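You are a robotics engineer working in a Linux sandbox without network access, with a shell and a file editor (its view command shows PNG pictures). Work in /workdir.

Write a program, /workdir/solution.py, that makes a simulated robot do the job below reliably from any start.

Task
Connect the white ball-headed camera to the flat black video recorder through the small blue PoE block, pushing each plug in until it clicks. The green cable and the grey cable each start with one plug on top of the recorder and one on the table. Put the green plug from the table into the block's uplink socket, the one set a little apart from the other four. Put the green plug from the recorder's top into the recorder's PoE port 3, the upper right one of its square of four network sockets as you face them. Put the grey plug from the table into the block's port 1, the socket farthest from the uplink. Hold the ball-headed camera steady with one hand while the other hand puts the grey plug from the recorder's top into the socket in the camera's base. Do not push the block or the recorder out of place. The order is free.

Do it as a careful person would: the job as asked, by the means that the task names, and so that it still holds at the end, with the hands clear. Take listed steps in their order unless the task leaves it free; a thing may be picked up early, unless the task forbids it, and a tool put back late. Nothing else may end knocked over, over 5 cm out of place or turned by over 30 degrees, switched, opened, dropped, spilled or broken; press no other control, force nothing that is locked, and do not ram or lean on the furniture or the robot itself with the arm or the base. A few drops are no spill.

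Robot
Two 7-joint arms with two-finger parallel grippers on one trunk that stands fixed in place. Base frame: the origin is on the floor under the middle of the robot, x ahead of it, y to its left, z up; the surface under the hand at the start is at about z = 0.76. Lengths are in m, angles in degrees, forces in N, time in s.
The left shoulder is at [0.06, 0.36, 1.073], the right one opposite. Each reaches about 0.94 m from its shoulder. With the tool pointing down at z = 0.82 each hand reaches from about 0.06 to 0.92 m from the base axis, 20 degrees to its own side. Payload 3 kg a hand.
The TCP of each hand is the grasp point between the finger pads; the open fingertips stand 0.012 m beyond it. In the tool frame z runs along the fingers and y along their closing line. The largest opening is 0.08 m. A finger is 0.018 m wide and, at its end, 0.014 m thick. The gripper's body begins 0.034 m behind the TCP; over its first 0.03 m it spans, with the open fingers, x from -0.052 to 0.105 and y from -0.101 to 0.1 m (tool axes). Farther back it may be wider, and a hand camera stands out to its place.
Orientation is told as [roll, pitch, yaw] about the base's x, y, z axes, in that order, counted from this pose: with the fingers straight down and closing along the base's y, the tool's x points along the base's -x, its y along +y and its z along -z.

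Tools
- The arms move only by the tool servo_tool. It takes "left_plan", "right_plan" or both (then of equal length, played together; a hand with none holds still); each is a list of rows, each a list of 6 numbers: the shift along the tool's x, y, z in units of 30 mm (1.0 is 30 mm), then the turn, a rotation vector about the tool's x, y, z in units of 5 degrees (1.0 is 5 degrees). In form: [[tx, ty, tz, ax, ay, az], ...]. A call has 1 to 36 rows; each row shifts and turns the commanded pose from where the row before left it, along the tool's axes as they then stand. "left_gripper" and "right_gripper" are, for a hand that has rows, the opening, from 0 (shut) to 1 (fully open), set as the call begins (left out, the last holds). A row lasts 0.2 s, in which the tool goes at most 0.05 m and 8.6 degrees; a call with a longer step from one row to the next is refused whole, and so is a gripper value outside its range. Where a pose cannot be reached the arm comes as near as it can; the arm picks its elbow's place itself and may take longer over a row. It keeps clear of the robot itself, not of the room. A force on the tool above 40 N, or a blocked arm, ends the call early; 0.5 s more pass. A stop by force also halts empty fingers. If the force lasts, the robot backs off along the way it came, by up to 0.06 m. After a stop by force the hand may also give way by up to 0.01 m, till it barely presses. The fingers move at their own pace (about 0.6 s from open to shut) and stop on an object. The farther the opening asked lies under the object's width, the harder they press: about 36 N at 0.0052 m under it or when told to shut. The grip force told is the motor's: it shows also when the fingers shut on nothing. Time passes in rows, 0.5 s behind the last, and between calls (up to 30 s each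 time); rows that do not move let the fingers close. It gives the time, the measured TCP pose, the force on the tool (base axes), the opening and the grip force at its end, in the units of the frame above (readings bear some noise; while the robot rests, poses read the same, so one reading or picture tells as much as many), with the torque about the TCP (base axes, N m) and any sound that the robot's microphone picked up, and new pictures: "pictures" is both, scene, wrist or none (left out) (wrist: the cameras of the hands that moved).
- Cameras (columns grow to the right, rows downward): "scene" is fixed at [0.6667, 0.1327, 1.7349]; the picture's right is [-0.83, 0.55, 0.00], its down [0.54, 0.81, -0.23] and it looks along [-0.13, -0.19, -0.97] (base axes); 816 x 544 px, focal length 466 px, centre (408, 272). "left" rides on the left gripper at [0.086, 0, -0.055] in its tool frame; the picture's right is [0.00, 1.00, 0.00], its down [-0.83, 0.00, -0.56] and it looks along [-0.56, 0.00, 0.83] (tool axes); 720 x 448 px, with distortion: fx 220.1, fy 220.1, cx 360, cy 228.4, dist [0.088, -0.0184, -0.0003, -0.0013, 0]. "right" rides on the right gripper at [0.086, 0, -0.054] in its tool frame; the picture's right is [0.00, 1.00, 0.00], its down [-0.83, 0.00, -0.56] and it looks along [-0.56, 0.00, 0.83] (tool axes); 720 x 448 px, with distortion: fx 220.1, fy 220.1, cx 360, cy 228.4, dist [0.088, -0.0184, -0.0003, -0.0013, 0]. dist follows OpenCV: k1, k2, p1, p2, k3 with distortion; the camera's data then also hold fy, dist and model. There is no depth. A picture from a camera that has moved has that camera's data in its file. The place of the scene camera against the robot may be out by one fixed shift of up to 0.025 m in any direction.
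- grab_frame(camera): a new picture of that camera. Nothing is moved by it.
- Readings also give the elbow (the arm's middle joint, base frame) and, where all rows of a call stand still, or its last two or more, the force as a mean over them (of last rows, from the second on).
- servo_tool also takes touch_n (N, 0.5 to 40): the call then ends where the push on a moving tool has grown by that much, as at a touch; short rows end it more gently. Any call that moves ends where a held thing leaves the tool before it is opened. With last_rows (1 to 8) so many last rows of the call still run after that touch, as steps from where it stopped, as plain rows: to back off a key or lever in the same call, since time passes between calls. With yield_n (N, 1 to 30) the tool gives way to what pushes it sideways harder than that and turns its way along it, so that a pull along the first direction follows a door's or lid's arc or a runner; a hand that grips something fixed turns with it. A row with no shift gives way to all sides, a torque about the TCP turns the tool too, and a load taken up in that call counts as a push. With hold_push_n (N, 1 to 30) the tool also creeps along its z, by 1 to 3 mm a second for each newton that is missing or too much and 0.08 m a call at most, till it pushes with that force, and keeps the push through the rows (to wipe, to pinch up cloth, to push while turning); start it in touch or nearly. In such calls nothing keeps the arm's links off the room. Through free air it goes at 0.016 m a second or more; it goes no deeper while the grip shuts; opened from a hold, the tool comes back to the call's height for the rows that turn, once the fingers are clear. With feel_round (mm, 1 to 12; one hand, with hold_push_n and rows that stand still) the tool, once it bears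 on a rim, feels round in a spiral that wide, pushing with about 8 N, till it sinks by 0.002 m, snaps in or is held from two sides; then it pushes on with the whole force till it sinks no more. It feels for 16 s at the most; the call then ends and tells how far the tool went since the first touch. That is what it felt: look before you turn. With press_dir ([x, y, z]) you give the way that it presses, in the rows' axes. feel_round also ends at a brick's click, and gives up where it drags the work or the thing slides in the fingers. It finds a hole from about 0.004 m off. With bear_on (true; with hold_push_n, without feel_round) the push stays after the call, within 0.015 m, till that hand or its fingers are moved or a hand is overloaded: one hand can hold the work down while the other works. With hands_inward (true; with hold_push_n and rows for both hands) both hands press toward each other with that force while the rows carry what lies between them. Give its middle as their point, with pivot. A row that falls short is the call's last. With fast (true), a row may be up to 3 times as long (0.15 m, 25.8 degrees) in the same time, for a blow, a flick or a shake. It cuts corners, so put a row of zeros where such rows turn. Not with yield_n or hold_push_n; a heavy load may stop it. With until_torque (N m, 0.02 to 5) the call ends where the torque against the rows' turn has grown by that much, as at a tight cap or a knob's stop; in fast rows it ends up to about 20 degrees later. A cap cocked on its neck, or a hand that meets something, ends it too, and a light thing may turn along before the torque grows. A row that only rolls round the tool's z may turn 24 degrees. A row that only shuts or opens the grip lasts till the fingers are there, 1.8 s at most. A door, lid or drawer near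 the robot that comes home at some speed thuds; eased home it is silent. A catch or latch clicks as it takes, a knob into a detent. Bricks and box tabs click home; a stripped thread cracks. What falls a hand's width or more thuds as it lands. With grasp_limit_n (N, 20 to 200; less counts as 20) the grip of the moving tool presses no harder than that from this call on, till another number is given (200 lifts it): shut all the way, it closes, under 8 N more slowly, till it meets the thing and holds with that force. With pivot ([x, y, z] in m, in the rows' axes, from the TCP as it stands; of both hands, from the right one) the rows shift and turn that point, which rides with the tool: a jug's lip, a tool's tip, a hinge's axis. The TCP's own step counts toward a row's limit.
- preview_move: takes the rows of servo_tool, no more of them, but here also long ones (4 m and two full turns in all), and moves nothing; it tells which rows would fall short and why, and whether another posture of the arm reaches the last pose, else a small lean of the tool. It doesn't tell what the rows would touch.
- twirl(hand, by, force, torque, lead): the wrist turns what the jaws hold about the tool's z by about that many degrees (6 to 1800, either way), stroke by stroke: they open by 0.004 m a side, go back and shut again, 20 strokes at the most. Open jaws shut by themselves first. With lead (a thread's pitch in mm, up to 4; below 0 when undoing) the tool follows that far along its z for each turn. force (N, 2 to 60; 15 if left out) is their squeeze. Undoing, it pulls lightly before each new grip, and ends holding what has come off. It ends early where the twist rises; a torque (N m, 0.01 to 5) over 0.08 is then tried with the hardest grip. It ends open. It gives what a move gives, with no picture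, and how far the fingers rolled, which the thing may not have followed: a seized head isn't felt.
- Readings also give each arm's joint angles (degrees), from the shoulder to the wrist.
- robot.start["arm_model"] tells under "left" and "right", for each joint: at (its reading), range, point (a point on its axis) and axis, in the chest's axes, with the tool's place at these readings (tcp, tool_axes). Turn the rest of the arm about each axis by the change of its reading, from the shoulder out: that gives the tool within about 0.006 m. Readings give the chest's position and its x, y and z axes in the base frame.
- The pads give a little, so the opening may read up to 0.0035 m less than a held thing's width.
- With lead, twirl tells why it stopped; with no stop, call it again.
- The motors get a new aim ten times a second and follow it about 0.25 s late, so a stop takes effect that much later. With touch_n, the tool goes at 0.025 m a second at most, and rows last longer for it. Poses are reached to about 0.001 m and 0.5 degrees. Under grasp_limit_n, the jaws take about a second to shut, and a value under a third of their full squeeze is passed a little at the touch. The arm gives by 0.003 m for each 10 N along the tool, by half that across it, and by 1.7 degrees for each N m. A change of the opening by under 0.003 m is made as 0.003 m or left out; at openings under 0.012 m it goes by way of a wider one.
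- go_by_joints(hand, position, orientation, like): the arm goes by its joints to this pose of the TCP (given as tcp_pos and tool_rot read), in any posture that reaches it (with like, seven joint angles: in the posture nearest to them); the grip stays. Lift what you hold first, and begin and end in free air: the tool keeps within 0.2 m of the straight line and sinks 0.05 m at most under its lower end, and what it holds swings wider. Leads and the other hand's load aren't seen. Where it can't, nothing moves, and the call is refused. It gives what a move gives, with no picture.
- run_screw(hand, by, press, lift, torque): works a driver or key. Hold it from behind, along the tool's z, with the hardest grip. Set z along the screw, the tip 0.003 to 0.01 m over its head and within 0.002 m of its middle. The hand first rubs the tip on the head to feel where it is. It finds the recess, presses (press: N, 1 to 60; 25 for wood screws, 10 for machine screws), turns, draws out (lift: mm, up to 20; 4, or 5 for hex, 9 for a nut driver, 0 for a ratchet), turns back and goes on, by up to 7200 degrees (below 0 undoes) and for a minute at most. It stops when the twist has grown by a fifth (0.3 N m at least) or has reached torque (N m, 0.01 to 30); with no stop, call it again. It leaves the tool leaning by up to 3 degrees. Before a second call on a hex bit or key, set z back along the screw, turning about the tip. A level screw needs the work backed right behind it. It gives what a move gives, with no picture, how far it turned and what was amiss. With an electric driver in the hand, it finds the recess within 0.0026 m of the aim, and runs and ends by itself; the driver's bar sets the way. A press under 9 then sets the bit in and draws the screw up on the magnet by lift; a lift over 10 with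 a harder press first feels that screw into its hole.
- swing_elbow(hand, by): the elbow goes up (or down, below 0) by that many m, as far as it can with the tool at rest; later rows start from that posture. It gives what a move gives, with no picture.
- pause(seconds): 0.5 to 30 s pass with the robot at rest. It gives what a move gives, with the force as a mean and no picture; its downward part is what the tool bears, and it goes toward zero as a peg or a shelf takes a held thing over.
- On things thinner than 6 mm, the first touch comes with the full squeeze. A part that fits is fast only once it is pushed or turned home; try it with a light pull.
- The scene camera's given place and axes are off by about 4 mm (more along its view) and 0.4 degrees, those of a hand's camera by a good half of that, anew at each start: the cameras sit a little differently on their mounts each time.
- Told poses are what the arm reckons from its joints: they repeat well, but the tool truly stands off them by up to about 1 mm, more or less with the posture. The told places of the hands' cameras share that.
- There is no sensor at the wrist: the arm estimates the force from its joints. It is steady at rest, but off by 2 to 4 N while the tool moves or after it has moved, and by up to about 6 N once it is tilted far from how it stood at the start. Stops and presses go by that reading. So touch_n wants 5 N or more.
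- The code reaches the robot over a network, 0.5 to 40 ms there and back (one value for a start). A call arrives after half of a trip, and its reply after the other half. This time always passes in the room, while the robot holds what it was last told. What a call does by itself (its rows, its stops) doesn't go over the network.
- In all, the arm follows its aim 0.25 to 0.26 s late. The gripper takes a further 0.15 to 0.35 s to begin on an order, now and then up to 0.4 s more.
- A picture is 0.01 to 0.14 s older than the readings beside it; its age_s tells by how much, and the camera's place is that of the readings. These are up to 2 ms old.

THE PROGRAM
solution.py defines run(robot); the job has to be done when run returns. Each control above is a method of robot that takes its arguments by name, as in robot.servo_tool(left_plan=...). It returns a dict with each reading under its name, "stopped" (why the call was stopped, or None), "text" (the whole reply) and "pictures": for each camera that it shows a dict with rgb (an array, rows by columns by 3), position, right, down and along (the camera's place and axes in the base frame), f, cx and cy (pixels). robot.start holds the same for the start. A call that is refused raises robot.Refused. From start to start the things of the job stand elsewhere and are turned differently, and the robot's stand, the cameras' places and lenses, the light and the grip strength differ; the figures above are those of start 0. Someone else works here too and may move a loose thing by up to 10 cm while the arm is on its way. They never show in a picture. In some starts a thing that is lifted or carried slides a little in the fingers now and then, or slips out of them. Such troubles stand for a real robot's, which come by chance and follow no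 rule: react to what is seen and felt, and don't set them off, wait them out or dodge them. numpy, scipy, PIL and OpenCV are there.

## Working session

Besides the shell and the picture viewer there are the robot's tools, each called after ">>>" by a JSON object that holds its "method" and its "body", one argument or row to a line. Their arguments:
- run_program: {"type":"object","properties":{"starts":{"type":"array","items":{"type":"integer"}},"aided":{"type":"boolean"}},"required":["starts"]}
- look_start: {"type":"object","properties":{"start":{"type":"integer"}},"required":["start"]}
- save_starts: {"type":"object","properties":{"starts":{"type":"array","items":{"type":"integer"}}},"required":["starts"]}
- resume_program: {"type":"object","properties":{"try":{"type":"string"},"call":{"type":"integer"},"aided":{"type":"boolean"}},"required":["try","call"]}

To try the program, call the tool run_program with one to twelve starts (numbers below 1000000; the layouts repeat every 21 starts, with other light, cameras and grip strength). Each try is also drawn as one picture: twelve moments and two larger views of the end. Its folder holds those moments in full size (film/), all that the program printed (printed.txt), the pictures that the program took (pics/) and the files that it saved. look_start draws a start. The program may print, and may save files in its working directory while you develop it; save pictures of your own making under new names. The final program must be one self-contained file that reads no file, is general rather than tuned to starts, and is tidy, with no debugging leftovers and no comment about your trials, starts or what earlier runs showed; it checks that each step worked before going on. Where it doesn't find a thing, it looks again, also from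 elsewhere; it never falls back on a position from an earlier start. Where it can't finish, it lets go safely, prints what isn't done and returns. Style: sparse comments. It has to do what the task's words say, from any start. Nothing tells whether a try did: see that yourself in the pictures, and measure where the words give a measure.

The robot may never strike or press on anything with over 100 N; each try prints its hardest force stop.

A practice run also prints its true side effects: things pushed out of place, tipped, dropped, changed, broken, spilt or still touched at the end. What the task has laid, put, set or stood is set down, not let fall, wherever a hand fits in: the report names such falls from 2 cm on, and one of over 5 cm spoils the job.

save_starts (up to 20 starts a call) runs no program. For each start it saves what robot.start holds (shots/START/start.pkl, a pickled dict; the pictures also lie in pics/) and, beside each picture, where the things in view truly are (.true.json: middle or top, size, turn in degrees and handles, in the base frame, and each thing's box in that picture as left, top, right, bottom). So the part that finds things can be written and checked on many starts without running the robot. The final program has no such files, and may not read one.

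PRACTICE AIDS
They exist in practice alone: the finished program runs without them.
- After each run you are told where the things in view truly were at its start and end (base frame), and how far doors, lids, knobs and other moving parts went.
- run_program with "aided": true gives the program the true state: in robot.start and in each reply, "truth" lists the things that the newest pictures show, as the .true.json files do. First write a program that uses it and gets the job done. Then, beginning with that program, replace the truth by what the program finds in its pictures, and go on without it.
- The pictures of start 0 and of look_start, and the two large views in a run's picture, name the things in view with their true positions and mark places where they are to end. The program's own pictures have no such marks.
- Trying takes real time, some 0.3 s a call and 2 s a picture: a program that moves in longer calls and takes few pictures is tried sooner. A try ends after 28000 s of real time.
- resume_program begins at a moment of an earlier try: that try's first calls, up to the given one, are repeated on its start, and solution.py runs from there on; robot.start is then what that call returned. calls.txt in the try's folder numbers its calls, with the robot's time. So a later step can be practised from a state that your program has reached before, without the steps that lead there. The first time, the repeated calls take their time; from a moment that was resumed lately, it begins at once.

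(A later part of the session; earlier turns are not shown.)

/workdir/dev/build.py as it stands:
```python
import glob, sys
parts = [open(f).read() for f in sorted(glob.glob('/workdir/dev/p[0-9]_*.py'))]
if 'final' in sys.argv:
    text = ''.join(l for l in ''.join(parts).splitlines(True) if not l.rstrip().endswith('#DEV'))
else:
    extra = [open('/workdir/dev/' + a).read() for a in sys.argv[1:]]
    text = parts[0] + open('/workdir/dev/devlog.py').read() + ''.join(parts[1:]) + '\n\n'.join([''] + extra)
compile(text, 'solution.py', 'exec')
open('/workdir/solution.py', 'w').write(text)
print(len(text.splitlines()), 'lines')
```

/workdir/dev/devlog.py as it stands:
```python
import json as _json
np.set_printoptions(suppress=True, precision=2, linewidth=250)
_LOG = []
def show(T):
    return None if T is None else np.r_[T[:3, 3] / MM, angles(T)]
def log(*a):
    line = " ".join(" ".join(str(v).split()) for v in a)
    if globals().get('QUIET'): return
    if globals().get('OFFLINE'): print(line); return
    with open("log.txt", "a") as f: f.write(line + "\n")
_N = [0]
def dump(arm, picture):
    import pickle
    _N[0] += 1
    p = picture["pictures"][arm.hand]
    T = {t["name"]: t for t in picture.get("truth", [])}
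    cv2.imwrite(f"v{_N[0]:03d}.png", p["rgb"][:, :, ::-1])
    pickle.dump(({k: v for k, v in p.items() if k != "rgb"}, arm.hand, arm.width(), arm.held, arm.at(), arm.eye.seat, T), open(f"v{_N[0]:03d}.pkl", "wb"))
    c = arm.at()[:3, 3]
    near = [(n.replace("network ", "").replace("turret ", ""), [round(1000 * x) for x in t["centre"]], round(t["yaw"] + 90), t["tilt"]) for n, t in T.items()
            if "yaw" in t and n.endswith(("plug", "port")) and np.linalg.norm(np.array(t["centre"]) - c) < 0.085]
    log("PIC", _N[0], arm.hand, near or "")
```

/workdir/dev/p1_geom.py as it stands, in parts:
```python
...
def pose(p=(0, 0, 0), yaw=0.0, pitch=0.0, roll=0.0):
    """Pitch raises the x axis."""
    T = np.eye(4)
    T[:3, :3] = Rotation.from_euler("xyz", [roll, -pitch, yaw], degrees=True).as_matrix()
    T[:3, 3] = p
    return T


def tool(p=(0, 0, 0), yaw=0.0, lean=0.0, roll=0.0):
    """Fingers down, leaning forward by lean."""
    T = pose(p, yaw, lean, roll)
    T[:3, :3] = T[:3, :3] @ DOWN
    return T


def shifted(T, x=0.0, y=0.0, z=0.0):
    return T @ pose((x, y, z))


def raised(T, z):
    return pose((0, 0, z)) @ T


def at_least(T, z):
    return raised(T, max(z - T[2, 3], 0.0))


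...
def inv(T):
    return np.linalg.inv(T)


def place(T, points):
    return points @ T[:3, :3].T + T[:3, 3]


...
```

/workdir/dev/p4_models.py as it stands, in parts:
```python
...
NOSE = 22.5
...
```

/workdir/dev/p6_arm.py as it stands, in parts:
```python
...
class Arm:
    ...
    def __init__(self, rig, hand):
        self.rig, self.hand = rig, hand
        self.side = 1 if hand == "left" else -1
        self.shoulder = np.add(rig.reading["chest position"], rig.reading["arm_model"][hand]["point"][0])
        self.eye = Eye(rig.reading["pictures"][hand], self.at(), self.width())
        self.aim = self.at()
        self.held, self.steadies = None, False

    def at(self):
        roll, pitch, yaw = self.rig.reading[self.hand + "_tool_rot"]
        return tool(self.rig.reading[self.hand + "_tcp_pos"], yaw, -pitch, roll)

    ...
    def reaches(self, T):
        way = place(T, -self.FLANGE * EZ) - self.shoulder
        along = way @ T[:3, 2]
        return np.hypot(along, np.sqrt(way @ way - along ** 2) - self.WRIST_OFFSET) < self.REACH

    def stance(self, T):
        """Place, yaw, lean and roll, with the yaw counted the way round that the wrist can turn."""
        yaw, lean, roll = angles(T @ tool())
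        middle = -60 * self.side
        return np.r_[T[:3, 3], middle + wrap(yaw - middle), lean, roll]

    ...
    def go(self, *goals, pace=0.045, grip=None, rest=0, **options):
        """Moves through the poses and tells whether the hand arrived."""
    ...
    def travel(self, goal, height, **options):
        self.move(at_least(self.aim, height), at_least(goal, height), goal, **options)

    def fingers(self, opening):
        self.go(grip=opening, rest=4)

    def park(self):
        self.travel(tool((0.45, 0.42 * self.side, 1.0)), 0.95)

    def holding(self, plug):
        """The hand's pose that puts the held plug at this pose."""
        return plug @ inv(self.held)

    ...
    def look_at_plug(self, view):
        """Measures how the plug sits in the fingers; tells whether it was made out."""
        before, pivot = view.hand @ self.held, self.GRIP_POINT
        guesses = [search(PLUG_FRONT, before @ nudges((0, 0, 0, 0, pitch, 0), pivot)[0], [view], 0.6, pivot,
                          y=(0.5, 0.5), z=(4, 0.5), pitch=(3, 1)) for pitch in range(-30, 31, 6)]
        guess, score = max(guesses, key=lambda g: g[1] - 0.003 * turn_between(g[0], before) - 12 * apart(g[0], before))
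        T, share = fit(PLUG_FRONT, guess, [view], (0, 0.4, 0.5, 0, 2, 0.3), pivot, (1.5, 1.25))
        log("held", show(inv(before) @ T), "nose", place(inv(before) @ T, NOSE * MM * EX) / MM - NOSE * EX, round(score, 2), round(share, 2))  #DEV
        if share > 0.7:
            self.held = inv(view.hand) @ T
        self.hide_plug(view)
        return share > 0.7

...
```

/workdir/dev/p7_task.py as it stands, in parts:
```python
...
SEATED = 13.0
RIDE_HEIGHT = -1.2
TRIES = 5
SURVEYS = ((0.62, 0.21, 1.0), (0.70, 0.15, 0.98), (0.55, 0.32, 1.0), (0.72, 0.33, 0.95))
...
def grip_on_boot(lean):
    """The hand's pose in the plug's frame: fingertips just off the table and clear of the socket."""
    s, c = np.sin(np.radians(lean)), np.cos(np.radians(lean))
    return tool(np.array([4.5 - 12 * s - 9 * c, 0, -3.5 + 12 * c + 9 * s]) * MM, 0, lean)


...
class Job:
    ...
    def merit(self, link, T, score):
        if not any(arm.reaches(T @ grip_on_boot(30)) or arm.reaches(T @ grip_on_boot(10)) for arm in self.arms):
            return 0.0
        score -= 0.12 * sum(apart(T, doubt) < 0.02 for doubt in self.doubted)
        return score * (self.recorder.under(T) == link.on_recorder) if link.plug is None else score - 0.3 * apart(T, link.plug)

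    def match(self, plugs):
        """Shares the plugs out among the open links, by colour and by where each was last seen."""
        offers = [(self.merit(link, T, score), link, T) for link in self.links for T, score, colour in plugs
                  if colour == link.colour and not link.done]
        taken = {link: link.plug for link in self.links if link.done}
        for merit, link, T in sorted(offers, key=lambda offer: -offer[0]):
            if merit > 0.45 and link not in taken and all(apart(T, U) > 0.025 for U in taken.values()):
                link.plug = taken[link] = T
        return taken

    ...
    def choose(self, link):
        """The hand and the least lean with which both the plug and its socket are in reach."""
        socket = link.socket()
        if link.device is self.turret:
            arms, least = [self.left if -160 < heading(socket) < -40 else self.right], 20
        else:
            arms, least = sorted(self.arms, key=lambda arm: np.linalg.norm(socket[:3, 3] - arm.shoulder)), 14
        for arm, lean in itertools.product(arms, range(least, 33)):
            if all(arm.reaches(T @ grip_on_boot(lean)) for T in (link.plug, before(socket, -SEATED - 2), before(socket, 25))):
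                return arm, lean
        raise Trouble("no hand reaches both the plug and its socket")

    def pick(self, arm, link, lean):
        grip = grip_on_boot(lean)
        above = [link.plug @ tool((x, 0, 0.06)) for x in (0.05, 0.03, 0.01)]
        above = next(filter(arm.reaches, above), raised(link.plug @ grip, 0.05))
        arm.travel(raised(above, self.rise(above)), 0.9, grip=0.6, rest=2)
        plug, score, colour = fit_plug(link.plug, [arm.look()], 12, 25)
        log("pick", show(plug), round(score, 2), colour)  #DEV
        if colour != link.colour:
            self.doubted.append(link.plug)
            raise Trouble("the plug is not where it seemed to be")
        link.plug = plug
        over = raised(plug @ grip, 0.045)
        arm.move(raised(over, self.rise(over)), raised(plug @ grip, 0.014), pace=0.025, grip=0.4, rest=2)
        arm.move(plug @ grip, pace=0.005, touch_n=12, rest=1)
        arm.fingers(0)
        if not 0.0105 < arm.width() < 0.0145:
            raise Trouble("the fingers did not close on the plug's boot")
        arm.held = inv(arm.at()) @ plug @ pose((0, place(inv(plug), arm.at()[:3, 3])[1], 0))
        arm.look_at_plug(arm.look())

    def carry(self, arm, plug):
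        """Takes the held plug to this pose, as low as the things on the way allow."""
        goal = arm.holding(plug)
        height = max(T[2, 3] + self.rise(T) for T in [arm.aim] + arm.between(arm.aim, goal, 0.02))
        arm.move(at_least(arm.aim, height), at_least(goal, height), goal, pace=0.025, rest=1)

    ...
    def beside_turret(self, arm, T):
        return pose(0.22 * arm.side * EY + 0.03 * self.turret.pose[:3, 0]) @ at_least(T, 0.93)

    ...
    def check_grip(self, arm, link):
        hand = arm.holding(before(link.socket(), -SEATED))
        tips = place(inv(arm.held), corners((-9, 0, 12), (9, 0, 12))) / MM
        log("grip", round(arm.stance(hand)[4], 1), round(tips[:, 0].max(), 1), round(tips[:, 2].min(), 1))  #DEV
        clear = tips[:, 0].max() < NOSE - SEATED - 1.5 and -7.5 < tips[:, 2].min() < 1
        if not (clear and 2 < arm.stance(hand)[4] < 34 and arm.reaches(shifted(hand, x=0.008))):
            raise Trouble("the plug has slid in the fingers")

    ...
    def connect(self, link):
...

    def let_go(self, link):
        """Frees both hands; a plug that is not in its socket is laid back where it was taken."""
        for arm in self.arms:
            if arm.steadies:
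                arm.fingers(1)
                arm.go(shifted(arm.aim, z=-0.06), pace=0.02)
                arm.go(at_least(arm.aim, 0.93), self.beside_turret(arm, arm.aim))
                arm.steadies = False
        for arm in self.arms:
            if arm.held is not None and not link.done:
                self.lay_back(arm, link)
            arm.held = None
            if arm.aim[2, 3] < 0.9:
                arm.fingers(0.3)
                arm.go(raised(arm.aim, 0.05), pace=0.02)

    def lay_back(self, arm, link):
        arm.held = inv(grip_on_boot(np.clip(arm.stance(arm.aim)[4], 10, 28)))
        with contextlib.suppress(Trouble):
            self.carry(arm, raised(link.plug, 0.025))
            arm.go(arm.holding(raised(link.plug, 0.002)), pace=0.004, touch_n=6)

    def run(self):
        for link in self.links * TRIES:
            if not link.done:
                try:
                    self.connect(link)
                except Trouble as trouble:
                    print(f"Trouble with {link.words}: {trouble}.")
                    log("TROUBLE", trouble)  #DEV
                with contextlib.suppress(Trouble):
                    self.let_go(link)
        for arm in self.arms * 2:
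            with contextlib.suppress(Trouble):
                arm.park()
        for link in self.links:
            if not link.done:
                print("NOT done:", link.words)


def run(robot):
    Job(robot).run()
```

View /workdir/view/a.png

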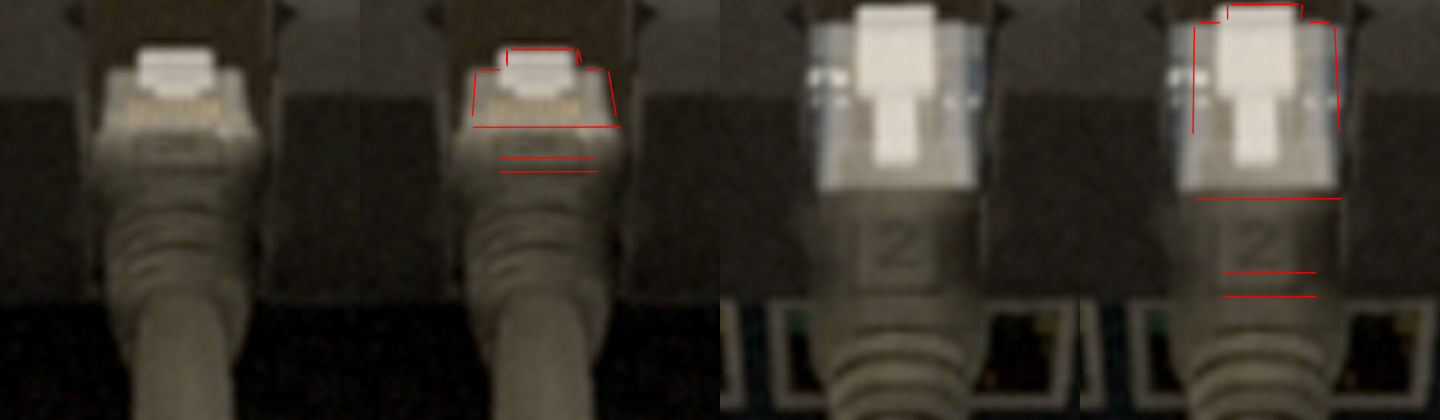

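```bash
cd /workdir; python3 - <<'EOF'
f='/workdir/dev/p6_arm.py'; s=open(f).read()
s=s.replace("self.held, self.steadies = None, False","self.held, self.lean, self.steadies = None, 0, False")
s=s.replace("y=(0.5, 0.5), z=(4, 0.5), pitch=(3, 1))","y=(0.5, 0.5), z=(6, 0.5), pitch=(3, 1))")
s=s.replace('''    def park(self):
        self.travel(tool((0.45, 0.42 * self.side, 1.0)), 0.95)
''','''    def park(self):
        with contextlib.suppress(Trouble):
            self.travel(tool((0.45, 0.42 * self.side, 1.0)), 0.95)
''')
open(f,'w').write(s)
f='/workdir/dev/p7_task.py'; s=open(f).read()
s=s.replace("TRIES = 5","TRIES = 6")
s=s.replace("score -= 0.12 * sum","score -= 0.1 * sum").replace("if merit > 0.45 and","if merit > 0.66 and")
s=s.replace('''        """The hand and the least lean with which both the plug and its socket are in reach."""''','''        """The hand and a lean with which both the plug and its socket are well in reach."""''')
s=s.replace('''                return arm, lean
''','''                return arm, lean if lean == least or lean > 27 else lean + 2
''')
s=s.replace('''        arm.held = inv(arm.at()) @ plug @ pose((0, place(inv(plug), arm.at()[:3, 3])[1], 0))
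''','''        arm.held, arm.lean = inv(arm.at()) @ plug @ pose((0, place(inv(plug), arm.at()[:3, 3])[1], 0)), lean
''')
s=s.replace('''        clear = tips[:, 0].max() < NOSE - SEATED - 1.5 and -7.5 < tips[:, 2].min() < 1
        if not (clear and 2 < arm.stance(hand)[4] < 34 and arm.reaches(shifted(hand, x=0.008))):''','''        clear = tips[:, 0].max() < NOSE - SEATED - 1.5 and -6.3 < tips[:, 2].min() < 0
        if not (clear and -10 < arm.stance(hand)[4] - arm.lean < 6 and arm.reaches(shifted(hand, x=0.008))):''')
a=s.index("    def let_go(self, link):"); b=s.index("def run(robot):")
s=s[:a]+'''    def let_go(self, link):
        """Frees and parks both hands; a plug that is not in its socket is laid back where it was taken."""
        for arm in sorted(self.arms, key=lambda arm: not arm.steadies):
            with contextlib.suppress(Trouble):
                if arm.held is not None and not link.done:
                    self.lay_back(arm, link)
            arm.held = None
            with contextlib.suppress(Trouble):
                self.withdraw(arm)
            arm.steadies = False
            arm.park()

    def lay_back(self, arm, link):
        arm.held = inv(grip_on_boot(arm.lean))
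        self.carry(arm, raised(link.plug, 0.025))
        arm.go(arm.holding(raised(link.plug, 0.002)), pace=0.004, touch_n=6)

    def withdraw(self, arm):
        if arm.steadies:
            arm.fingers(1)
            arm.go(shifted(arm.aim, z=-0.06), pace=0.02)
            arm.go(at_least(arm.aim, 0.93), self.beside_turret(arm, arm.aim))
        elif arm.aim[2, 3] < 0.9:
            arm.fingers(0.3)
            arm.go(raised(arm.aim, 0.05), pace=0.02)

    def run(self):
        for link in self.links * TRIES:
            if not link.done:
                try:
                    self.connect(link)
                except Trouble as trouble:
                    print(f"Trouble with {link.words}: {trouble}.")
                    log("TROUBLE", trouble)  #DEV
                self.let_go(link)
        for arm in self.arms:
            arm.park()
        for link in self.links:
            if not link.done:
                print("NOT done:", link.words)


'''+s[b:]
open(f,'w').write(s)
EOF
python3 dev/build.py; grep -h "^grip" runs/016*/log.txt | awk '{print $3,$4}' | sort -n -k2 | awk 'NR<4||NR%12==0'; grep -n "short\|SHORT" runs/016_start22/log.txt | cut -c1-180; grep -n -B6 -m1 SHORT runs/016_start22/log.txt | cut -c1-180
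```

```text
1058 lines
4.3 -4.8
4.4 -4.7
4.4 -4.6
4.6 -3.9
4.5 -3.5
4.5 -3.3
4.7 -3.1
4.4 -2.6
4.4 -1.8
239:go left 187.4 [539.28 221.54 929.96 -5.49 19.99 -14.98] err [ 30.32 -222.64 -39.96] 0.2 F [ 0.8 1. -4.5] 0.08 0.1   SHORT 
241:go left 190.1 [569.6 -1.1 940. -5.4 19.9 -14.9] err [ 0. 0. -50.1] 0.0 F [ 0.8 1. -4.4] 0.0242 0.0   SHORT 
244:go left 194.3 [ 450. 420. 1000. 0. -0. 0.] err [ 119. -421.5 -57.5] 25.9 F [ 0.3 0.5 -3.1] 0.0242 0.1   SHORT 
233-go right 181.6 [677.09 -29.94 780.29 174.32 15.88 -0.02] err [ 0.71 -0.16 0.01] 0.1 F [-0.1 1.5 0.6] 0.0124 40.2    
234-PUSH 8 nose [ 7.28 0.14 -1.18] reached 7.3 lag 0.7 shoved 0.0 F [ 0.25 -1.48 0.6 ] 0
235-go right 183.4 [671.12 -29.35 780.28 174.32 15.88 -0.02] err [ 0.78 -0.45 0.02] 0.1 F [-0.3 0.3 -0.3] 0.0124 40.0  snap  
236-PUSH 14 nose [13.2 0.42 -1.12] reached 13.2 lag 0.8 shoved 0.0 F [ 0.33 -0.27 -0.3 ] 1
237-go left 184.9 [587.38 -18.75 816.78 -5.49 19.99 -14.98] err [0.02 1.25 0.32] 0.2 F [-1. 0.4 -1.1] 0.08 0.0    
238-go left 186.4 [569.14 -1.42 871.25 -5.49 19.99 -14.98] err [-0.34 -0.18 -0.05] 0.1 F [ 2.2 2. -4.2] 0.08 0.1    
239:go left 187.4 [539.28 221.54 929.96 -5.49 19.99 -14.98] err [ 30.32 -222.64 -39.96] 0.2 F [ 0.8 1. -4.5] 0.08 0.1   SHORT 
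```

```bash
cd /workdir; python3 - <<'EOF'
f='/workdir/dev/p7_task.py'; s=open(f).read()
s=s.replace("arm.go(at_least(arm.aim, 0.93), self.beside_turret(arm, arm.aim))","arm.go(self.beside_turret(arm, arm.aim))")
open(f,'w').write(s)
EOF
python3 dev/build.py
```

```text
1058 lines
```

>>> {"method": "run_program", "body": {
  "starts": [44,49,50,46,43,33,34,37],
  "aided": true
}}

```text
start 44: the program ran to its end; ended at 226 s after 123 calls; force stops 0; side effects: none; picture: runs/017_start44/film.png
truly, at the start (base frame, m): second green network plug middle [0.72, 0.28, 0.765], turned -90.0 degrees; poe block uplink port middle [0.843, 0.309, 0.774], turned -90.0 degrees; first green network plug middle [0.691, -0.206, 0.813], turned -55.0 degrees; third poe port middle [0.625, -0.144, 0.791], turned -55.0 degrees; second grey network plug middle [0.69, 0.39, 0.765], turned -90.0 degrees; first poe block port middle [0.843, 0.399, 0.774], turned -90.0 degrees; turret camera middle [0.651, 0.135, 0.776], turned -84.0 degrees; first grey network plug middle [0.67, -0.08, 0.812], turned -90.0 degrees; turret camera network port middle [0.607, 0.13, 0.771], turned -84.0 degrees; grey network cable middle [0.565, -0.055, 0.769]; first grey network plug latch middle [0.684, -0.08, 0.816], turned to -0.0 degrees (shut 0.0, open 8.0); recorder poe adapter lead middle [0.541, 0.467, 0.765]; camera adapter lead middle [0.587, 0.47, 0.771]; first green network plug latch middle [0.702, -0.198, 0.819], turned to -0.0 degrees (shut 0.0, open 8.0); recorder poe power plug middle [0.5, 0.51, 0.765], turned 180.0 degrees; second grey network plug latch middle [0.704, 0.39, 0.77], turned to -0.0 degrees (shut 0.0, open 8.0)
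truly, at the end (base frame, m): second green network plug middle [0.826, 0.309, 0.773], turned -90.0 degrees; first green network plug middle [0.611, -0.154, 0.79], turned -55.0 degrees; third poe port middle [0.625, -0.144, 0.791], turned -55.0 degrees; second grey network plug middle [0.826, 0.399, 0.773], turned -90.0 degrees; turret camera middle [0.651, 0.134, 0.776], turned -84.0 degrees; first grey network plug middle [0.59, 0.128, 0.77], turned -84.0 degrees; turret camera network port middle [0.607, 0.13, 0.771], turned -84.0 degrees; recorder poe power plug middle [0.5, 0.51, 0.765], turned 180.0 degrees; recorder poe adapter lead middle [0.541, 0.467, 0.765]; camera adapter lead middle [0.587, 0.47, 0.771]; recorder poe adapter middle [0.58, 0.624, 0.809], turned -90.0 degrees; first left outlet switch middle [0.536, 0.64, 0.801], turned to 12.0 degrees (shut -12.0, open 12.0); camera power plug middle [0.67, 0.49, 0.765], turned 180.0 degrees; camera lead splitter middle [0.355, -0.66, 0.765], turned -90.0 degrees; camera power lead middle [0.348, -0.681, 0.766]; recorder power plug middle [0.7, -0.54, 0.765], turned 0.0 degrees
truly, parts that move: first grey network plug latch turns from 0 (shut) to 8 (open) degrees: -0 at the start, -0 to -0 on the way, -0 at the end; first green network plug latch turns from 0 (shut) to 8 (open) degrees: -0 at the start, -0 to -0 on the way, -0 at the end; second grey network plug latch turns from 0 (shut) to 8 (open) degrees: -0 at the start, -0 to -0 on the way, -0 at the end; turret camera head turns from 0 (shut) to 60 (open) degrees: -0 at the start, -0 to 0.1 on the way, 0.1 at the end; second green network plug latch turns from 0 (shut) to 8 (open) degrees: -0 at the start, -0 to -0 on the way, -0 at the end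; second blue network plug latch turns from 0 (shut) to 8 (open) degrees: -0 at the start, -0 to -0 on the way, -0 at the end; first blue network plug latch turns from 0 (shut) to 8 (open) degrees: -0 at the start, -0 to -0 on the way, -0 at the end; first left outlet switch turns from -12 (shut) to 12 (open) degrees: 12 at the start, 12 to 12 on the way, 12 at the end

start 49: the program ran to its end; ended at 229 s after 123 calls; force stops 0; side effects: none; picture: runs/017_start49/film.png
truly, at the start (base frame, m): second green network plug middle [0.77, 0.28, 0.765], turned -90.0 degrees; poe block uplink port middle [0.893, 0.309, 0.774], turned -90.0 degrees; first green network plug middle [0.742, -0.206, 0.813], turned -55.0 degrees; second grey network plug middle [0.74, 0.39, 0.765], turned -90.0 degrees; first poe block port middle [0.893, 0.399, 0.774], turned -90.0 degrees; turret camera middle [0.66, 0.12, 0.776], turned -90.0 degrees; first grey network plug middle [0.72, -0.08, 0.812], turned -90.0 degrees; turret camera network port middle [0.616, 0.12, 0.771], turned -90.0 degrees; first grey network plug latch middle [0.733, -0.08, 0.816], turned to -0.0 degrees (shut 0.0, open 8.0); first green network plug latch middle [0.752, -0.198, 0.818], turned to -0.0 degrees (shut 0.0, open 8.0); camera adapter lead middle [0.64, 0.473, 0.771]; recorder poe adapter lead middle [0.591, 0.467, 0.765]; turret camera head middle [0.667, 0.12, 0.817], turned to -0.0 degrees (shut 0.0, open 60.0); recorder poe power plug middle [0.55, 0.51, 0.765], turned 180.0 degrees; second green network plug latch middle [0.783, 0.28, 0.77], turned to -0.0 degrees (shut 0.0, open 8.0); camera power plug middle [0.72, 0.49, 0.765], turned 180.0 degrees
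truly, at the end (base frame, m): second green network plug middle [0.876, 0.309, 0.773], turned -90.0 degrees; first green network plug middle [0.661, -0.154, 0.79], turned -55.0 degrees; third poe port middle [0.675, -0.144, 0.791], turned -55.0 degrees; second grey network plug middle [0.876, 0.399, 0.773], turned -90.0 degrees; turret camera middle [0.66, 0.12, 0.776], turned -90.0 degrees; first grey network plug middle [0.598, 0.12, 0.77], turned -90.0 degrees; turret camera network port middle [0.616, 0.12, 0.771], turned -90.0 degrees; recorder poe power plug middle [0.55, 0.51, 0.765], turned 180.0 degrees; recorder poe adapter lead middle [0.591, 0.467, 0.765]; camera adapter lead middle [0.64, 0.473, 0.771]; first left outlet switch middle [0.586, 0.64, 0.801], turned to 12.0 degrees (shut -12.0, open 12.0); recorder poe adapter middle [0.63, 0.624, 0.809], turned -90.0 degrees; camera lead splitter middle [0.405, -0.66, 0.765], turned -90.0 degrees; camera power lead middle [0.398, -0.681, 0.766]; camera network lead middle [0.37, -0.68, 0.771]; camera power plug middle [0.72, 0.49, 0.765], turned 180.0 degrees
truly, parts that move: first grey network plug latch turns from 0 (shut) to 8 (open) degrees: -0 at the start, -0 to -0 on the way, -0 at the end; first green network plug latch turns from 0 (shut) to 8 (open) degrees: -0 at the start, -0 to -0 on the way, -0 at the end; turret camera head turns from 0 (shut) to 60 (open) degrees: -0 at the start, -0.2 to -0 on the way, -0.2 at the end; second green network plug latch turns from 0 (shut) to 8 (open) degrees: -0 at the start, -0 to -0 on the way, -0 at the end; second blue network plug latch turns from 0 (shut) to 8 (open) degrees: -0 at the start, -0 to -0 on the way, -0 at the end; first blue network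 plug latch turns from 0 (shut) to 8 (open) degrees: -0 at the start, -0 to -0 on the way, -0 at the end; second grey network plug latch turns from 0 (shut) to 8 (open) degrees: -0 at the start, -0 to -0 on the way, -0 at the end; first left outlet switch turns from -12 (shut) to 12 (open) degrees: 12 at the start, 12 to 12 on the way, 12 at the end

start 50: the program ran to its end; ended at 222 s after 121 calls; force stops 0; side effects: none; picture: runs/017_start50/film.png
truly, at the start (base frame, m): second green network plug middle [0.72, 0.13, 0.765], turned -90.0 degrees; poe block uplink port middle [0.843, 0.159, 0.774], turned -90.0 degrees; first green network plug middle [0.692, -0.356, 0.813], turned -55.0 degrees; second grey network plug middle [0.69, 0.24, 0.765], turned -90.0 degrees; first poe block port middle [0.843, 0.249, 0.774], turned -90.0 degrees; turret camera middle [0.625, -0.009, 0.776], turned -163.0 degrees; first grey network plug middle [0.67, -0.23, 0.812], turned -90.0 degrees; turret camera network port middle [0.612, 0.033, 0.771], turned -163.0 degrees; first grey network plug latch middle [0.684, -0.23, 0.816], turned to -0.0 degrees (shut 0.0, open 8.0); second grey network plug latch middle [0.704, 0.24, 0.77], turned to -0.0 degrees (shut 0.0, open 8.0); first green network plug latch middle [0.702, -0.348, 0.819], turned to -0.0 degrees (shut 0.0, open 8.0); camera adapter lead middle [0.582, 0.327, 0.771]; camera power plug middle [0.67, 0.34, 0.765], turned 180.0 degrees; second green network plug latch middle [0.733, 0.13, 0.77], turned to -0.0 degrees (shut 0.0, open 8.0); recorder poe adapter lead middle [0.541, 0.317, 0.765]; grey network cable middle [0.556, -0.192, 0.769]
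truly, at the end (base frame, m): second green network plug middle [0.826, 0.159, 0.773], turned -90.0 degrees; first green network plug middle [0.611, -0.304, 0.79], turned -55.0 degrees; third poe port middle [0.625, -0.294, 0.791], turned -55.0 degrees; second grey network plug middle [0.826, 0.249, 0.773], turned -90.0 degrees; turret camera middle [0.625, -0.011, 0.776], turned -163.0 degrees; first grey network plug middle [0.607, 0.049, 0.77], turned -163.0 degrees; turret camera network port middle [0.612, 0.032, 0.771], turned -163.0 degrees; first left outlet switch middle [0.536, 0.49, 0.801], turned to 12.0 degrees (shut -12.0, open 12.0); recorder poe adapter middle [0.58, 0.474, 0.809], turned -90.0 degrees; recorder poe power plug middle [0.5, 0.36, 0.765], turned 180.0 degrees; recorder poe adapter lead middle [0.541, 0.317, 0.765]; camera adapter lead middle [0.582, 0.327, 0.771]; second left outlet switch middle [0.676, 0.49, 0.801], turned to 12.0 degrees (shut -12.0, open 12.0); camera power plug middle [0.67, 0.34, 0.765], turned 180.0 degrees; camera adapter middle [0.72, 0.478, 0.805], turned -90.0 degrees; alarm input terminal block middle [0.743, -0.493, 0.791], turned -55.0 degrees
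truly, parts that move: first grey network plug latch turns from 0 (shut) to 8 (open) degrees: -0 at the start, -0 to -0 on the way, -0 at the end; second grey network plug latch turns from 0 (shut) to 8 (open) degrees: -0 at the start, -0 to -0 on the way, -0 at the end; first green network plug latch turns from 0 (shut) to 8 (open) degrees: -0 at the start, -0 to -0 on the way, -0 at the end; second green network plug latch turns from 0 (shut) to 8 (open) degrees: -0 at the start, -0 to -0 on the way, -0 at the end; turret camera head turns from 0 (shut) to 60 (open) degrees: -0 at the start, -0.4 to -0 on the way, -0.4 at the end; first blue network plug latch turns from 0 (shut) to 8 (open) degrees: -0 at the start, -0 to -0 on the way, -0 at the end; second blue network plug latch turns from 0 (shut) to 8 (open) degrees: -0 at the start, -0 to -0 on the way, -0 at the end; first left outlet switch turns from -12 (shut) to 12 (open) degrees: 12 at the start, 12 to 12 on the way, 12 at the end

start 46: the program ran to its end; ended at 236 s after 123 calls; force stops 0; side effects: none; picture: runs/017_start46/film.png
truly, at the start (base frame, m): second green network plug middle [0.82, 0.18, 0.765], turned -90.0 degrees; poe block uplink port middle [0.943, 0.209, 0.774], turned -90.0 degrees; first green network plug middle [0.792, -0.306, 0.813], turned -55.0 degrees; third poe port middle [0.725, -0.244, 0.791], turned -55.0 degrees; second grey network plug middle [0.79, 0.29, 0.765], turned -90.0 degrees; first poe block port middle [0.943, 0.299, 0.774], turned -90.0 degrees; turret camera middle [0.71, 0.02, 0.776], turned -90.0 degrees; first grey network plug middle [0.77, -0.18, 0.812], turned -90.0 degrees; turret camera network port middle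 [0.666, 0.02, 0.771], turned -90.0 degrees; recorder poe adapter lead middle [0.641, 0.368, 0.765]; recorder poe power plug middle [0.6, 0.41, 0.765], turned 180.0 degrees; camera adapter lead middle [0.69, 0.373, 0.771]; turret camera head middle [0.717, 0.02, 0.817], turned to -0.0 degrees (shut 0.0, open 60.0); first green network plug latch middle [0.802, -0.298, 0.818], turned to -0.0 degrees (shut 0.0, open 8.0); recorder poe adapter middle [0.68, 0.524, 0.809], turned -90.0 degrees; first left outlet switch middle [0.636, 0.54, 0.801], turned to 12.0 degrees (shut -12.0, open 12.0)
truly, at the end (base frame, m): second green network plug middle [0.927, 0.209, 0.773], turned -90.0 degrees; first green network plug middle [0.711, -0.254, 0.79], turned -55.0 degrees; third poe port middle [0.725, -0.244, 0.791], turned -55.0 degrees; second grey network plug middle [0.927, 0.299, 0.773], turned -90.0 degrees; turret camera middle [0.711, 0.02, 0.776], turned -89.0 degrees; first grey network plug middle [0.65, 0.02, 0.77], turned -89.0 degrees; turret camera network port middle [0.667, 0.02, 0.771], turned -89.0 degrees; recorder poe power plug middle [0.6, 0.41, 0.765], turned 180.0 degrees; first left outlet switch middle [0.636, 0.54, 0.801], turned to 12.0 degrees (shut -12.0, open 12.0); recorder poe adapter lead middle [0.641, 0.368, 0.765]; recorder poe adapter middle [0.68, 0.524, 0.809], turned -90.0 degrees; camera adapter lead middle [0.69, 0.373, 0.771]; camera power plug middle [0.77, 0.39, 0.765], turned 180.0 degrees; second left outlet switch middle [0.776, 0.54, 0.801], turned to 12.0 degrees (shut -12.0, open 12.0); camera lead splitter middle [0.455, -0.76, 0.765], turned -90.0 degrees; camera network lead middle [0.42, -0.78, 0.771]
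truly, parts that move: turret camera head turns from 0 (shut) to 60 (open) degrees: -0 at the start, -0.3 to 0.1 on the way, -0.3 at the end; first green network plug latch turns from 0 (shut) to 8 (open) degrees: -0 at the start, -0 to -0 on the way, -0 at the end; first left outlet switch turns from -12 (shut) to 12 (open) degrees: 12 at the start, 12 to 12 on the way, 12 at the end; second grey network plug latch turns from 0 (shut) to 8 (open) degrees: -0 at the start, -0 to -0 on the way, -0 at the end; first grey network plug latch turns from 0 (shut) to 8 (open) degrees: -0 at the start, -0 to -0 on the way, -0 at the end; second green network plug latch turns from 0 (shut) to 8 (open) degrees: -0 at the start, -0 to -0 on the way, -0 at the end; first blue network plug latch turns from 0 (shut) to 8 (open) degrees: -0 at the start, -0 to -0 on the way, -0 at the end; second blue network plug latch turns from 0 (shut) to 8 (open) degrees: -0 at the start, -0 to -0 on the way, -0 at the end

start 43: the program ran to its end; ended at 222 s after 123 calls; force stops 0; side effects: none; picture: runs/017_start43/film.png
truly, at the start (base frame, m): second green network plug middle [0.72, 0.13, 0.765], turned -90.0 degrees; poe block uplink port middle [0.843, 0.159, 0.774], turned -90.0 degrees; first green network plug middle [0.691, -0.356, 0.813], turned -55.0 degrees; third poe port middle [0.625, -0.294, 0.791], turned -55.0 degrees; second grey network plug middle [0.69, 0.24, 0.765], turned -90.0 degrees; first poe block port middle [0.843, 0.249, 0.774], turned -90.0 degrees; turret camera middle [0.604, -0.022, 0.776], turned 85.0 degrees; first grey network plug middle [0.67, -0.23, 0.812], turned -91.0 degrees; camera adapter lead middle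 [0.588, 0.32, 0.771]; first grey network plug latch middle [0.683, -0.23, 0.817], turned to -0.0 degrees (shut 0.0, open 8.0); recorder poe adapter lead middle [0.541, 0.317, 0.765]; camera power plug middle [0.67, 0.34, 0.765], turned 180.0 degrees; first green network plug latch middle [0.702, -0.348, 0.819], turned to -0.0 degrees (shut 0.0, open 8.0); recorder poe adapter middle [0.58, 0.474, 0.809], turned -90.0 degrees; second grey network plug latch middle [0.704, 0.24, 0.77], turned to -0.0 degrees (shut 0.0, open 8.0); grey network cable middle [0.593, -0.192, 0.78]
truly, at the end (base frame, m): second green network plug middle [0.827, 0.158, 0.773], turned -90.0 degrees; poe block uplink port middle [0.845, 0.158, 0.774], turned -90.0 degrees; first green network plug middle [0.61, -0.304, 0.79], turned -55.0 degrees; third poe port middle [0.625, -0.294, 0.791], turned -55.0 degrees; second grey network plug middle [0.827, 0.248, 0.773], turned -90.0 degrees; first poe block port middle [0.845, 0.248, 0.774], turned -90.0 degrees; turret camera middle [0.604, -0.022, 0.776], turned 85.0 degrees; first grey network plug middle [0.665, -0.028, 0.77], turned 85.0 degrees; first left outlet switch middle [0.536, 0.49, 0.801], turned to 12.0 degrees (shut -12.0, open 12.0); recorder poe adapter middle [0.58, 0.474, 0.809], turned -90.0 degrees; recorder poe power plug middle [0.5, 0.36, 0.765], turned 180.0 degrees; recorder poe adapter lead middle [0.541, 0.317, 0.765]; camera adapter lead middle [0.588, 0.32, 0.771]; second left outlet switch middle [0.676, 0.49, 0.801], turned to 12.0 degrees (shut -12.0, open 12.0); camera power plug middle [0.67, 0.34, 0.765], turned 180.0 degrees; camera adapter middle [0.72, 0.478, 0.805], turned -90.0 degrees
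truly, parts that move: first grey network plug latch turns from 0 (shut) to 8 (open) degrees: -0 at the start, -0 to -0 on the way, -0 at the end; first green network plug latch turns from 0 (shut) to 8 (open) degrees: -0 at the start, -0 to -0 on the way, -0 at the end; second grey network plug latch turns from 0 (shut) to 8 (open) degrees: -0 at the start, -0 to -0 on the way, -0 at the end; second green network plug latch turns from 0 (shut) to 8 (open) degrees: -0 at the start, -0 to -0 on the way, -0 at the end; turret camera head turns from 0 (shut) to 60 (open) degrees: -0 at the start, -0 to 0.6 on the way, 0.6 at the end; first blue network plug latch turns from 0 (shut) to 8 (open) degrees: -0 at the start, -0 to -0 on the way, -0 at the end; second blue network plug latch turns from 0 (shut) to 8 (open) degrees: -0 at the start, -0 to -0 on the way, -0 at the end; second left outlet switch turns from -12 (shut) to 12 (open) degrees: 12 at the start, 12 to 12 on the way, 12 at the end

start 33: the program ran to its end; ended at 868 s after 386 calls; force stops 0; side effects: none; picture: runs/017_start33/film.png
truly, at the start (base frame, m): second green network plug middle [0.82, 0.18, 0.765], turned -90.0 degrees; poe block uplink port middle [0.943, 0.209, 0.774], turned -90.0 degrees; first green network plug middle [0.792, -0.306, 0.813], turned -55.0 degrees; third poe port middle [0.725, -0.244, 0.791], turned -55.0 degrees; second grey network plug middle [0.79, 0.29, 0.765], turned -90.0 degrees; first poe block port middle [0.943, 0.299, 0.774], turned -90.0 degrees; turret camera middle [0.71, 0.02, 0.776], turned -90.0 degrees; first grey network plug middle [0.77, -0.18, 0.812], turned -90.0 degrees; turret camera network port middle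 [0.666, 0.02, 0.771], turned -90.0 degrees; recorder poe adapter lead middle [0.641, 0.367, 0.765]; recorder poe power plug middle [0.6, 0.41, 0.765], turned 180.0 degrees; camera adapter lead middle [0.69, 0.373, 0.771]; recorder poe adapter middle [0.68, 0.524, 0.809], turned -90.0 degrees; first left outlet switch middle [0.636, 0.54, 0.801], turned to 12.0 degrees (shut -12.0, open 12.0); camera power plug middle [0.77, 0.39, 0.765], turned 180.0 degrees; first grey network plug latch middle [0.783, -0.18, 0.816], turned to -0.0 degrees (shut 0.0, open 8.0)
truly, at the end (base frame, m): second green network plug middle [0.838, 0.184, 0.766], turned -92.0 degrees; poe block uplink port middle [0.943, 0.209, 0.774], turned -90.0 degrees; first green network plug middle [0.71, -0.254, 0.79], turned -55.0 degrees; third poe port middle [0.725, -0.244, 0.791], turned -55.0 degrees; second grey network plug middle [0.925, 0.299, 0.773], turned -90.0 degrees; turret camera middle [0.71, 0.02, 0.776], turned -90.0 degrees; first grey network plug middle [0.765, -0.168, 0.813], turned -137.0 degrees; turret camera network port middle [0.666, 0.02, 0.771], turned -90.0 degrees; recorder poe power plug middle [0.6, 0.41, 0.765], turned 180.0 degrees; first left outlet switch middle [0.636, 0.54, 0.801], turned to 12.0 degrees (shut -12.0, open 12.0); recorder poe adapter lead middle [0.641, 0.367, 0.765]; recorder poe adapter middle [0.68, 0.524, 0.809], turned -90.0 degrees; camera adapter lead middle [0.69, 0.373, 0.771]; camera power plug middle [0.77, 0.39, 0.765], turned 180.0 degrees; second left outlet switch middle [0.776, 0.54, 0.801], turned to 12.0 degrees (shut -12.0, open 12.0); camera lead splitter middle [0.455, -0.76, 0.765], turned -90.0 degrees
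truly, parts that move: first left outlet switch turns from -12 (shut) to 12 (open) degrees: 12 at the start, 12 to 12 on the way, 12 at the end; first grey network plug latch turns from 0 (shut) to 8 (open) degrees: -0 at the start, -0 to -0 on the way, -0 at the end; turret camera head turns from 0 (shut) to 60 (open) degrees: -0 at the start, -0 to 0.1 on the way, 0.1 at the end; first green network plug latch turns from 0 (shut) to 8 (open) degrees: -0 at the start, -0 to -0 on the way, -0 at the end; second grey network plug latch turns from 0 (shut) to 8 (open) degrees: -0 at the start, -0 to -0 on the way, -0 at the end; second green network plug latch turns from 0 (shut) to 8 (open) degrees: -0 at the start, -0 to -0 on the way, -0 at the end; first blue network plug latch turns from 0 (shut) to 8 (open) degrees: -0 at the start, -0 to -0 on the way, -0 at the end; second blue network plug latch turns from 0 (shut) to 8 (open) degrees: -0 at the start, -0 to -0 on the way, -0 at the end
Trouble with the green plug from the table in the block's uplink: the plug has slid in the fingers.
Trouble with the grey plug from the recorder in the camera: the right hand was stopped on its way.
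Trouble with the green plug from the table in the block's uplink: the plug has slid in the fingers.
Trouble with the grey plug from the recorder in the camera: the right hand was stopped on its way.
Trouble with the green plug from the table in the block's uplink: the plug has slid in the fingers.
Trouble with the grey plug from the recorder in the camera: the right hand was stopped on its way.
Trouble with the green plug from the table in the block's uplink: the plug has slid in the fingers.
Trouble with the grey plug from the recorder in the camera: the right hand was stopped on its way.
Trouble with the green plug from the table in the block's uplink: the plug has slid in the fingers.
Trouble with the grey plug from the recorder in the camera: the right hand was stopped on its way.
Trouble with the green plug from the table in the block's uplink: the left hand was stopped on its way.
Trouble with the grey plug from the recorder in the camera: the right hand was stopped on its way.
NOT done: the green plug from the table in the block's uplink
NOT done: the grey plug from the recorder in the camera

start 34: the program ran to its end; ended at 234 s after 123 calls; force stops 0; side effects: none; picture: runs/017_start34/film.png
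truly, at the start (base frame, m): second green network plug middle [0.77, 0.28, 0.765], turned -90.0 degrees; poe block uplink port middle [0.893, 0.309, 0.774], turned -90.0 degrees; first green network plug middle [0.742, -0.206, 0.813], turned -55.0 degrees; second grey network plug middle [0.74, 0.39, 0.765], turned -90.0 degrees; first poe block port middle [0.893, 0.399, 0.774], turned -90.0 degrees; turret camera middle [0.66, 0.12, 0.776], turned -90.0 degrees; first grey network plug middle [0.72, -0.08, 0.812], turned -90.0 degrees; turret camera network port middle [0.616, 0.12, 0.771], turned -90.0 degrees; recorder poe adapter lead middle [0.591, 0.467, 0.765]; recorder poe power plug middle [0.55, 0.51, 0.765], turned 180.0 degrees; first grey network plug latch middle [0.733, -0.08, 0.816], turned to -0.0 degrees (shut 0.0, open 8.0); camera adapter lead middle [0.64, 0.473, 0.771]; first green network plug latch middle [0.752, -0.198, 0.818], turned to -0.0 degrees (shut 0.0, open 8.0); recorder poe adapter middle [0.63, 0.624, 0.809], turned -90.0 degrees; first left outlet switch middle [0.586, 0.64, 0.801], turned to 12.0 degrees (shut -12.0, open 12.0); camera power plug middle [0.72, 0.49, 0.765], turned 180.0 degrees
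truly, at the end (base frame, m): second green network plug middle [0.877, 0.308, 0.773], turned -89.0 degrees; poe block uplink port middle [0.895, 0.308, 0.774], turned -89.0 degrees; first green network plug middle [0.661, -0.154, 0.79], turned -55.0 degrees; third poe port middle [0.675, -0.144, 0.791], turned -55.0 degrees; second grey network plug middle [0.876, 0.398, 0.773], turned -89.0 degrees; turret camera middle [0.662, 0.12, 0.776], turned -90.0 degrees; first grey network plug middle [0.6, 0.12, 0.77], turned -90.0 degrees; turret camera network port middle [0.618, 0.12, 0.771], turned -90.0 degrees; recorder poe power plug middle [0.55, 0.51, 0.765], turned 180.0 degrees; recorder poe adapter lead middle [0.591, 0.467, 0.765]; camera adapter lead middle [0.64, 0.473, 0.771]; first left outlet switch middle [0.586, 0.64, 0.801], turned to 12.0 degrees (shut -12.0, open 12.0); recorder poe adapter middle [0.63, 0.624, 0.809], turned -90.0 degrees; camera lead splitter middle [0.405, -0.66, 0.765], turned -90.0 degrees; camera power lead middle [0.398, -0.681, 0.766]; camera network lead middle [0.37, -0.68, 0.771]
truly, parts that move: first grey network plug latch turns from 0 (shut) to 8 (open) degrees: -0 at the start, -0 to -0 on the way, -0 at the end; first green network plug latch turns from 0 (shut) to 8 (open) degrees: -0 at the start, -0 to -0 on the way, -0 at the end; first left outlet switch turns from -12 (shut) to 12 (open) degrees: 12 at the start, 12 to 12 on the way, 12 at the end; turret camera head turns from 0 (shut) to 60 (open) degrees: -0 at the start, -0.1 to -0 on the way, -0.1 at the end; second green network plug latch turns from 0 (shut) to 8 (open) degrees: -0 at the start, -0 to -0 on the way, -0 at the end; second grey network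 plug latch turns from 0 (shut) to 8 (open) degrees: -0 at the start, -0 to -0 on the way, -0 at the end; second blue network plug latch turns from 0 (shut) to 8 (open) degrees: -0 at the start, -0 to -0 on the way, -0 at the end; first blue network plug latch turns from 0 (shut) to 8 (open) degrees: -0 at the start, -0 to -0 on the way, -0 at the end

start 37: the program ran to its end; ended at 233 s after 123 calls; force stops 0; side effects: none; picture: runs/017_start37/film.png
truly, at the start (base frame, m): second green network plug middle [0.72, 0.18, 0.765], turned -90.0 degrees; poe block uplink port middle [0.843, 0.209, 0.774], turned -90.0 degrees; first green network plug middle [0.692, -0.306, 0.813], turned -55.0 degrees; second grey network plug middle [0.69, 0.29, 0.765], turned -90.0 degrees; first poe block port middle [0.843, 0.299, 0.774], turned -90.0 degrees; turret camera middle [0.61, 0.02, 0.776], turned -90.0 degrees; first grey network plug middle [0.67, -0.18, 0.812], turned -90.0 degrees; first grey network plug latch middle [0.683, -0.18, 0.816], turned to -0.0 degrees (shut 0.0, open 8.0); first green network plug latch middle [0.702, -0.298, 0.818], turned to -0.0 degrees (shut 0.0, open 8.0); camera adapter lead middle [0.59, 0.373, 0.771]; recorder poe adapter lead middle [0.541, 0.367, 0.765]; green network cable middle [0.759, -0.128, 0.79]; second grey network plug latch middle [0.704, 0.29, 0.77], turned to -0.0 degrees (shut 0.0, open 8.0); camera power plug middle [0.67, 0.39, 0.765], turned 180.0 degrees; recorder poe power plug middle [0.5, 0.41, 0.765], turned 180.0 degrees; recorder poe adapter middle [0.58, 0.524, 0.809], turned -90.0 degrees
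truly, at the end (base frame, m): second green network plug middle [0.826, 0.208, 0.773], turned -90.0 degrees; first green network plug middle [0.61, -0.254, 0.79], turned -55.0 degrees; third poe port middle [0.625, -0.244, 0.791], turned -55.0 degrees; second grey network plug middle [0.827, 0.298, 0.773], turned -90.0 degrees; turret camera middle [0.61, 0.02, 0.776], turned -90.0 degrees; first grey network plug middle [0.548, 0.02, 0.77], turned -90.0 degrees; turret camera network port middle [0.566, 0.02, 0.771], turned -90.0 degrees; recorder poe power plug middle [0.5, 0.41, 0.765], turned 180.0 degrees; first left outlet switch middle [0.536, 0.54, 0.801], turned to 12.0 degrees (shut -12.0, open 12.0); recorder poe adapter middle [0.58, 0.524, 0.809], turned -90.0 degrees; recorder poe adapter lead middle [0.541, 0.367, 0.765]; camera adapter lead middle [0.59, 0.373, 0.771]; camera power plug middle [0.67, 0.39, 0.765], turned 180.0 degrees; second left outlet switch middle [0.676, 0.54, 0.801], turned to 12.0 degrees (shut -12.0, open 12.0); camera adapter middle [0.72, 0.528, 0.805], turned -90.0 degrees; alarm input terminal block middle [0.743, -0.443, 0.791], turned -55.0 degrees
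truly, parts that move: first grey network plug latch turns from 0 (shut) to 8 (open) degrees: -0 at the start, -0 to -0 on the way, -0 at the end; first green network plug latch turns from 0 (shut) to 8 (open) degrees: -0 at the start, -0 to -0 on the way, -0 at the end; second grey network plug latch turns from 0 (shut) to 8 (open) degrees: -0 at the start, -0 to -0 on the way, -0 at the end; second green network plug latch turns from 0 (shut) to 8 (open) degrees: -0 at the start, -0 to -0 on the way, -0 at the end; turret camera head turns from 0 (shut) to 60 (open) degrees: -0 at the start, -0.4 to -0 on the way, -0.4 at the end; first blue network plug latch turns from 0 (shut) to 8 (open) degrees: -0 at the start, -0 to -0 on the way, -0 at the end; second blue network plug latch turns from 0 (shut) to 8 (open) degrees: -0 at the start, -0 to -0 on the way, -0 at the end; first left outlet switch turns from -12 (shut) to 12 (open) degrees: 12 at the start, 12 to 12 on the way, 12 at the end
```

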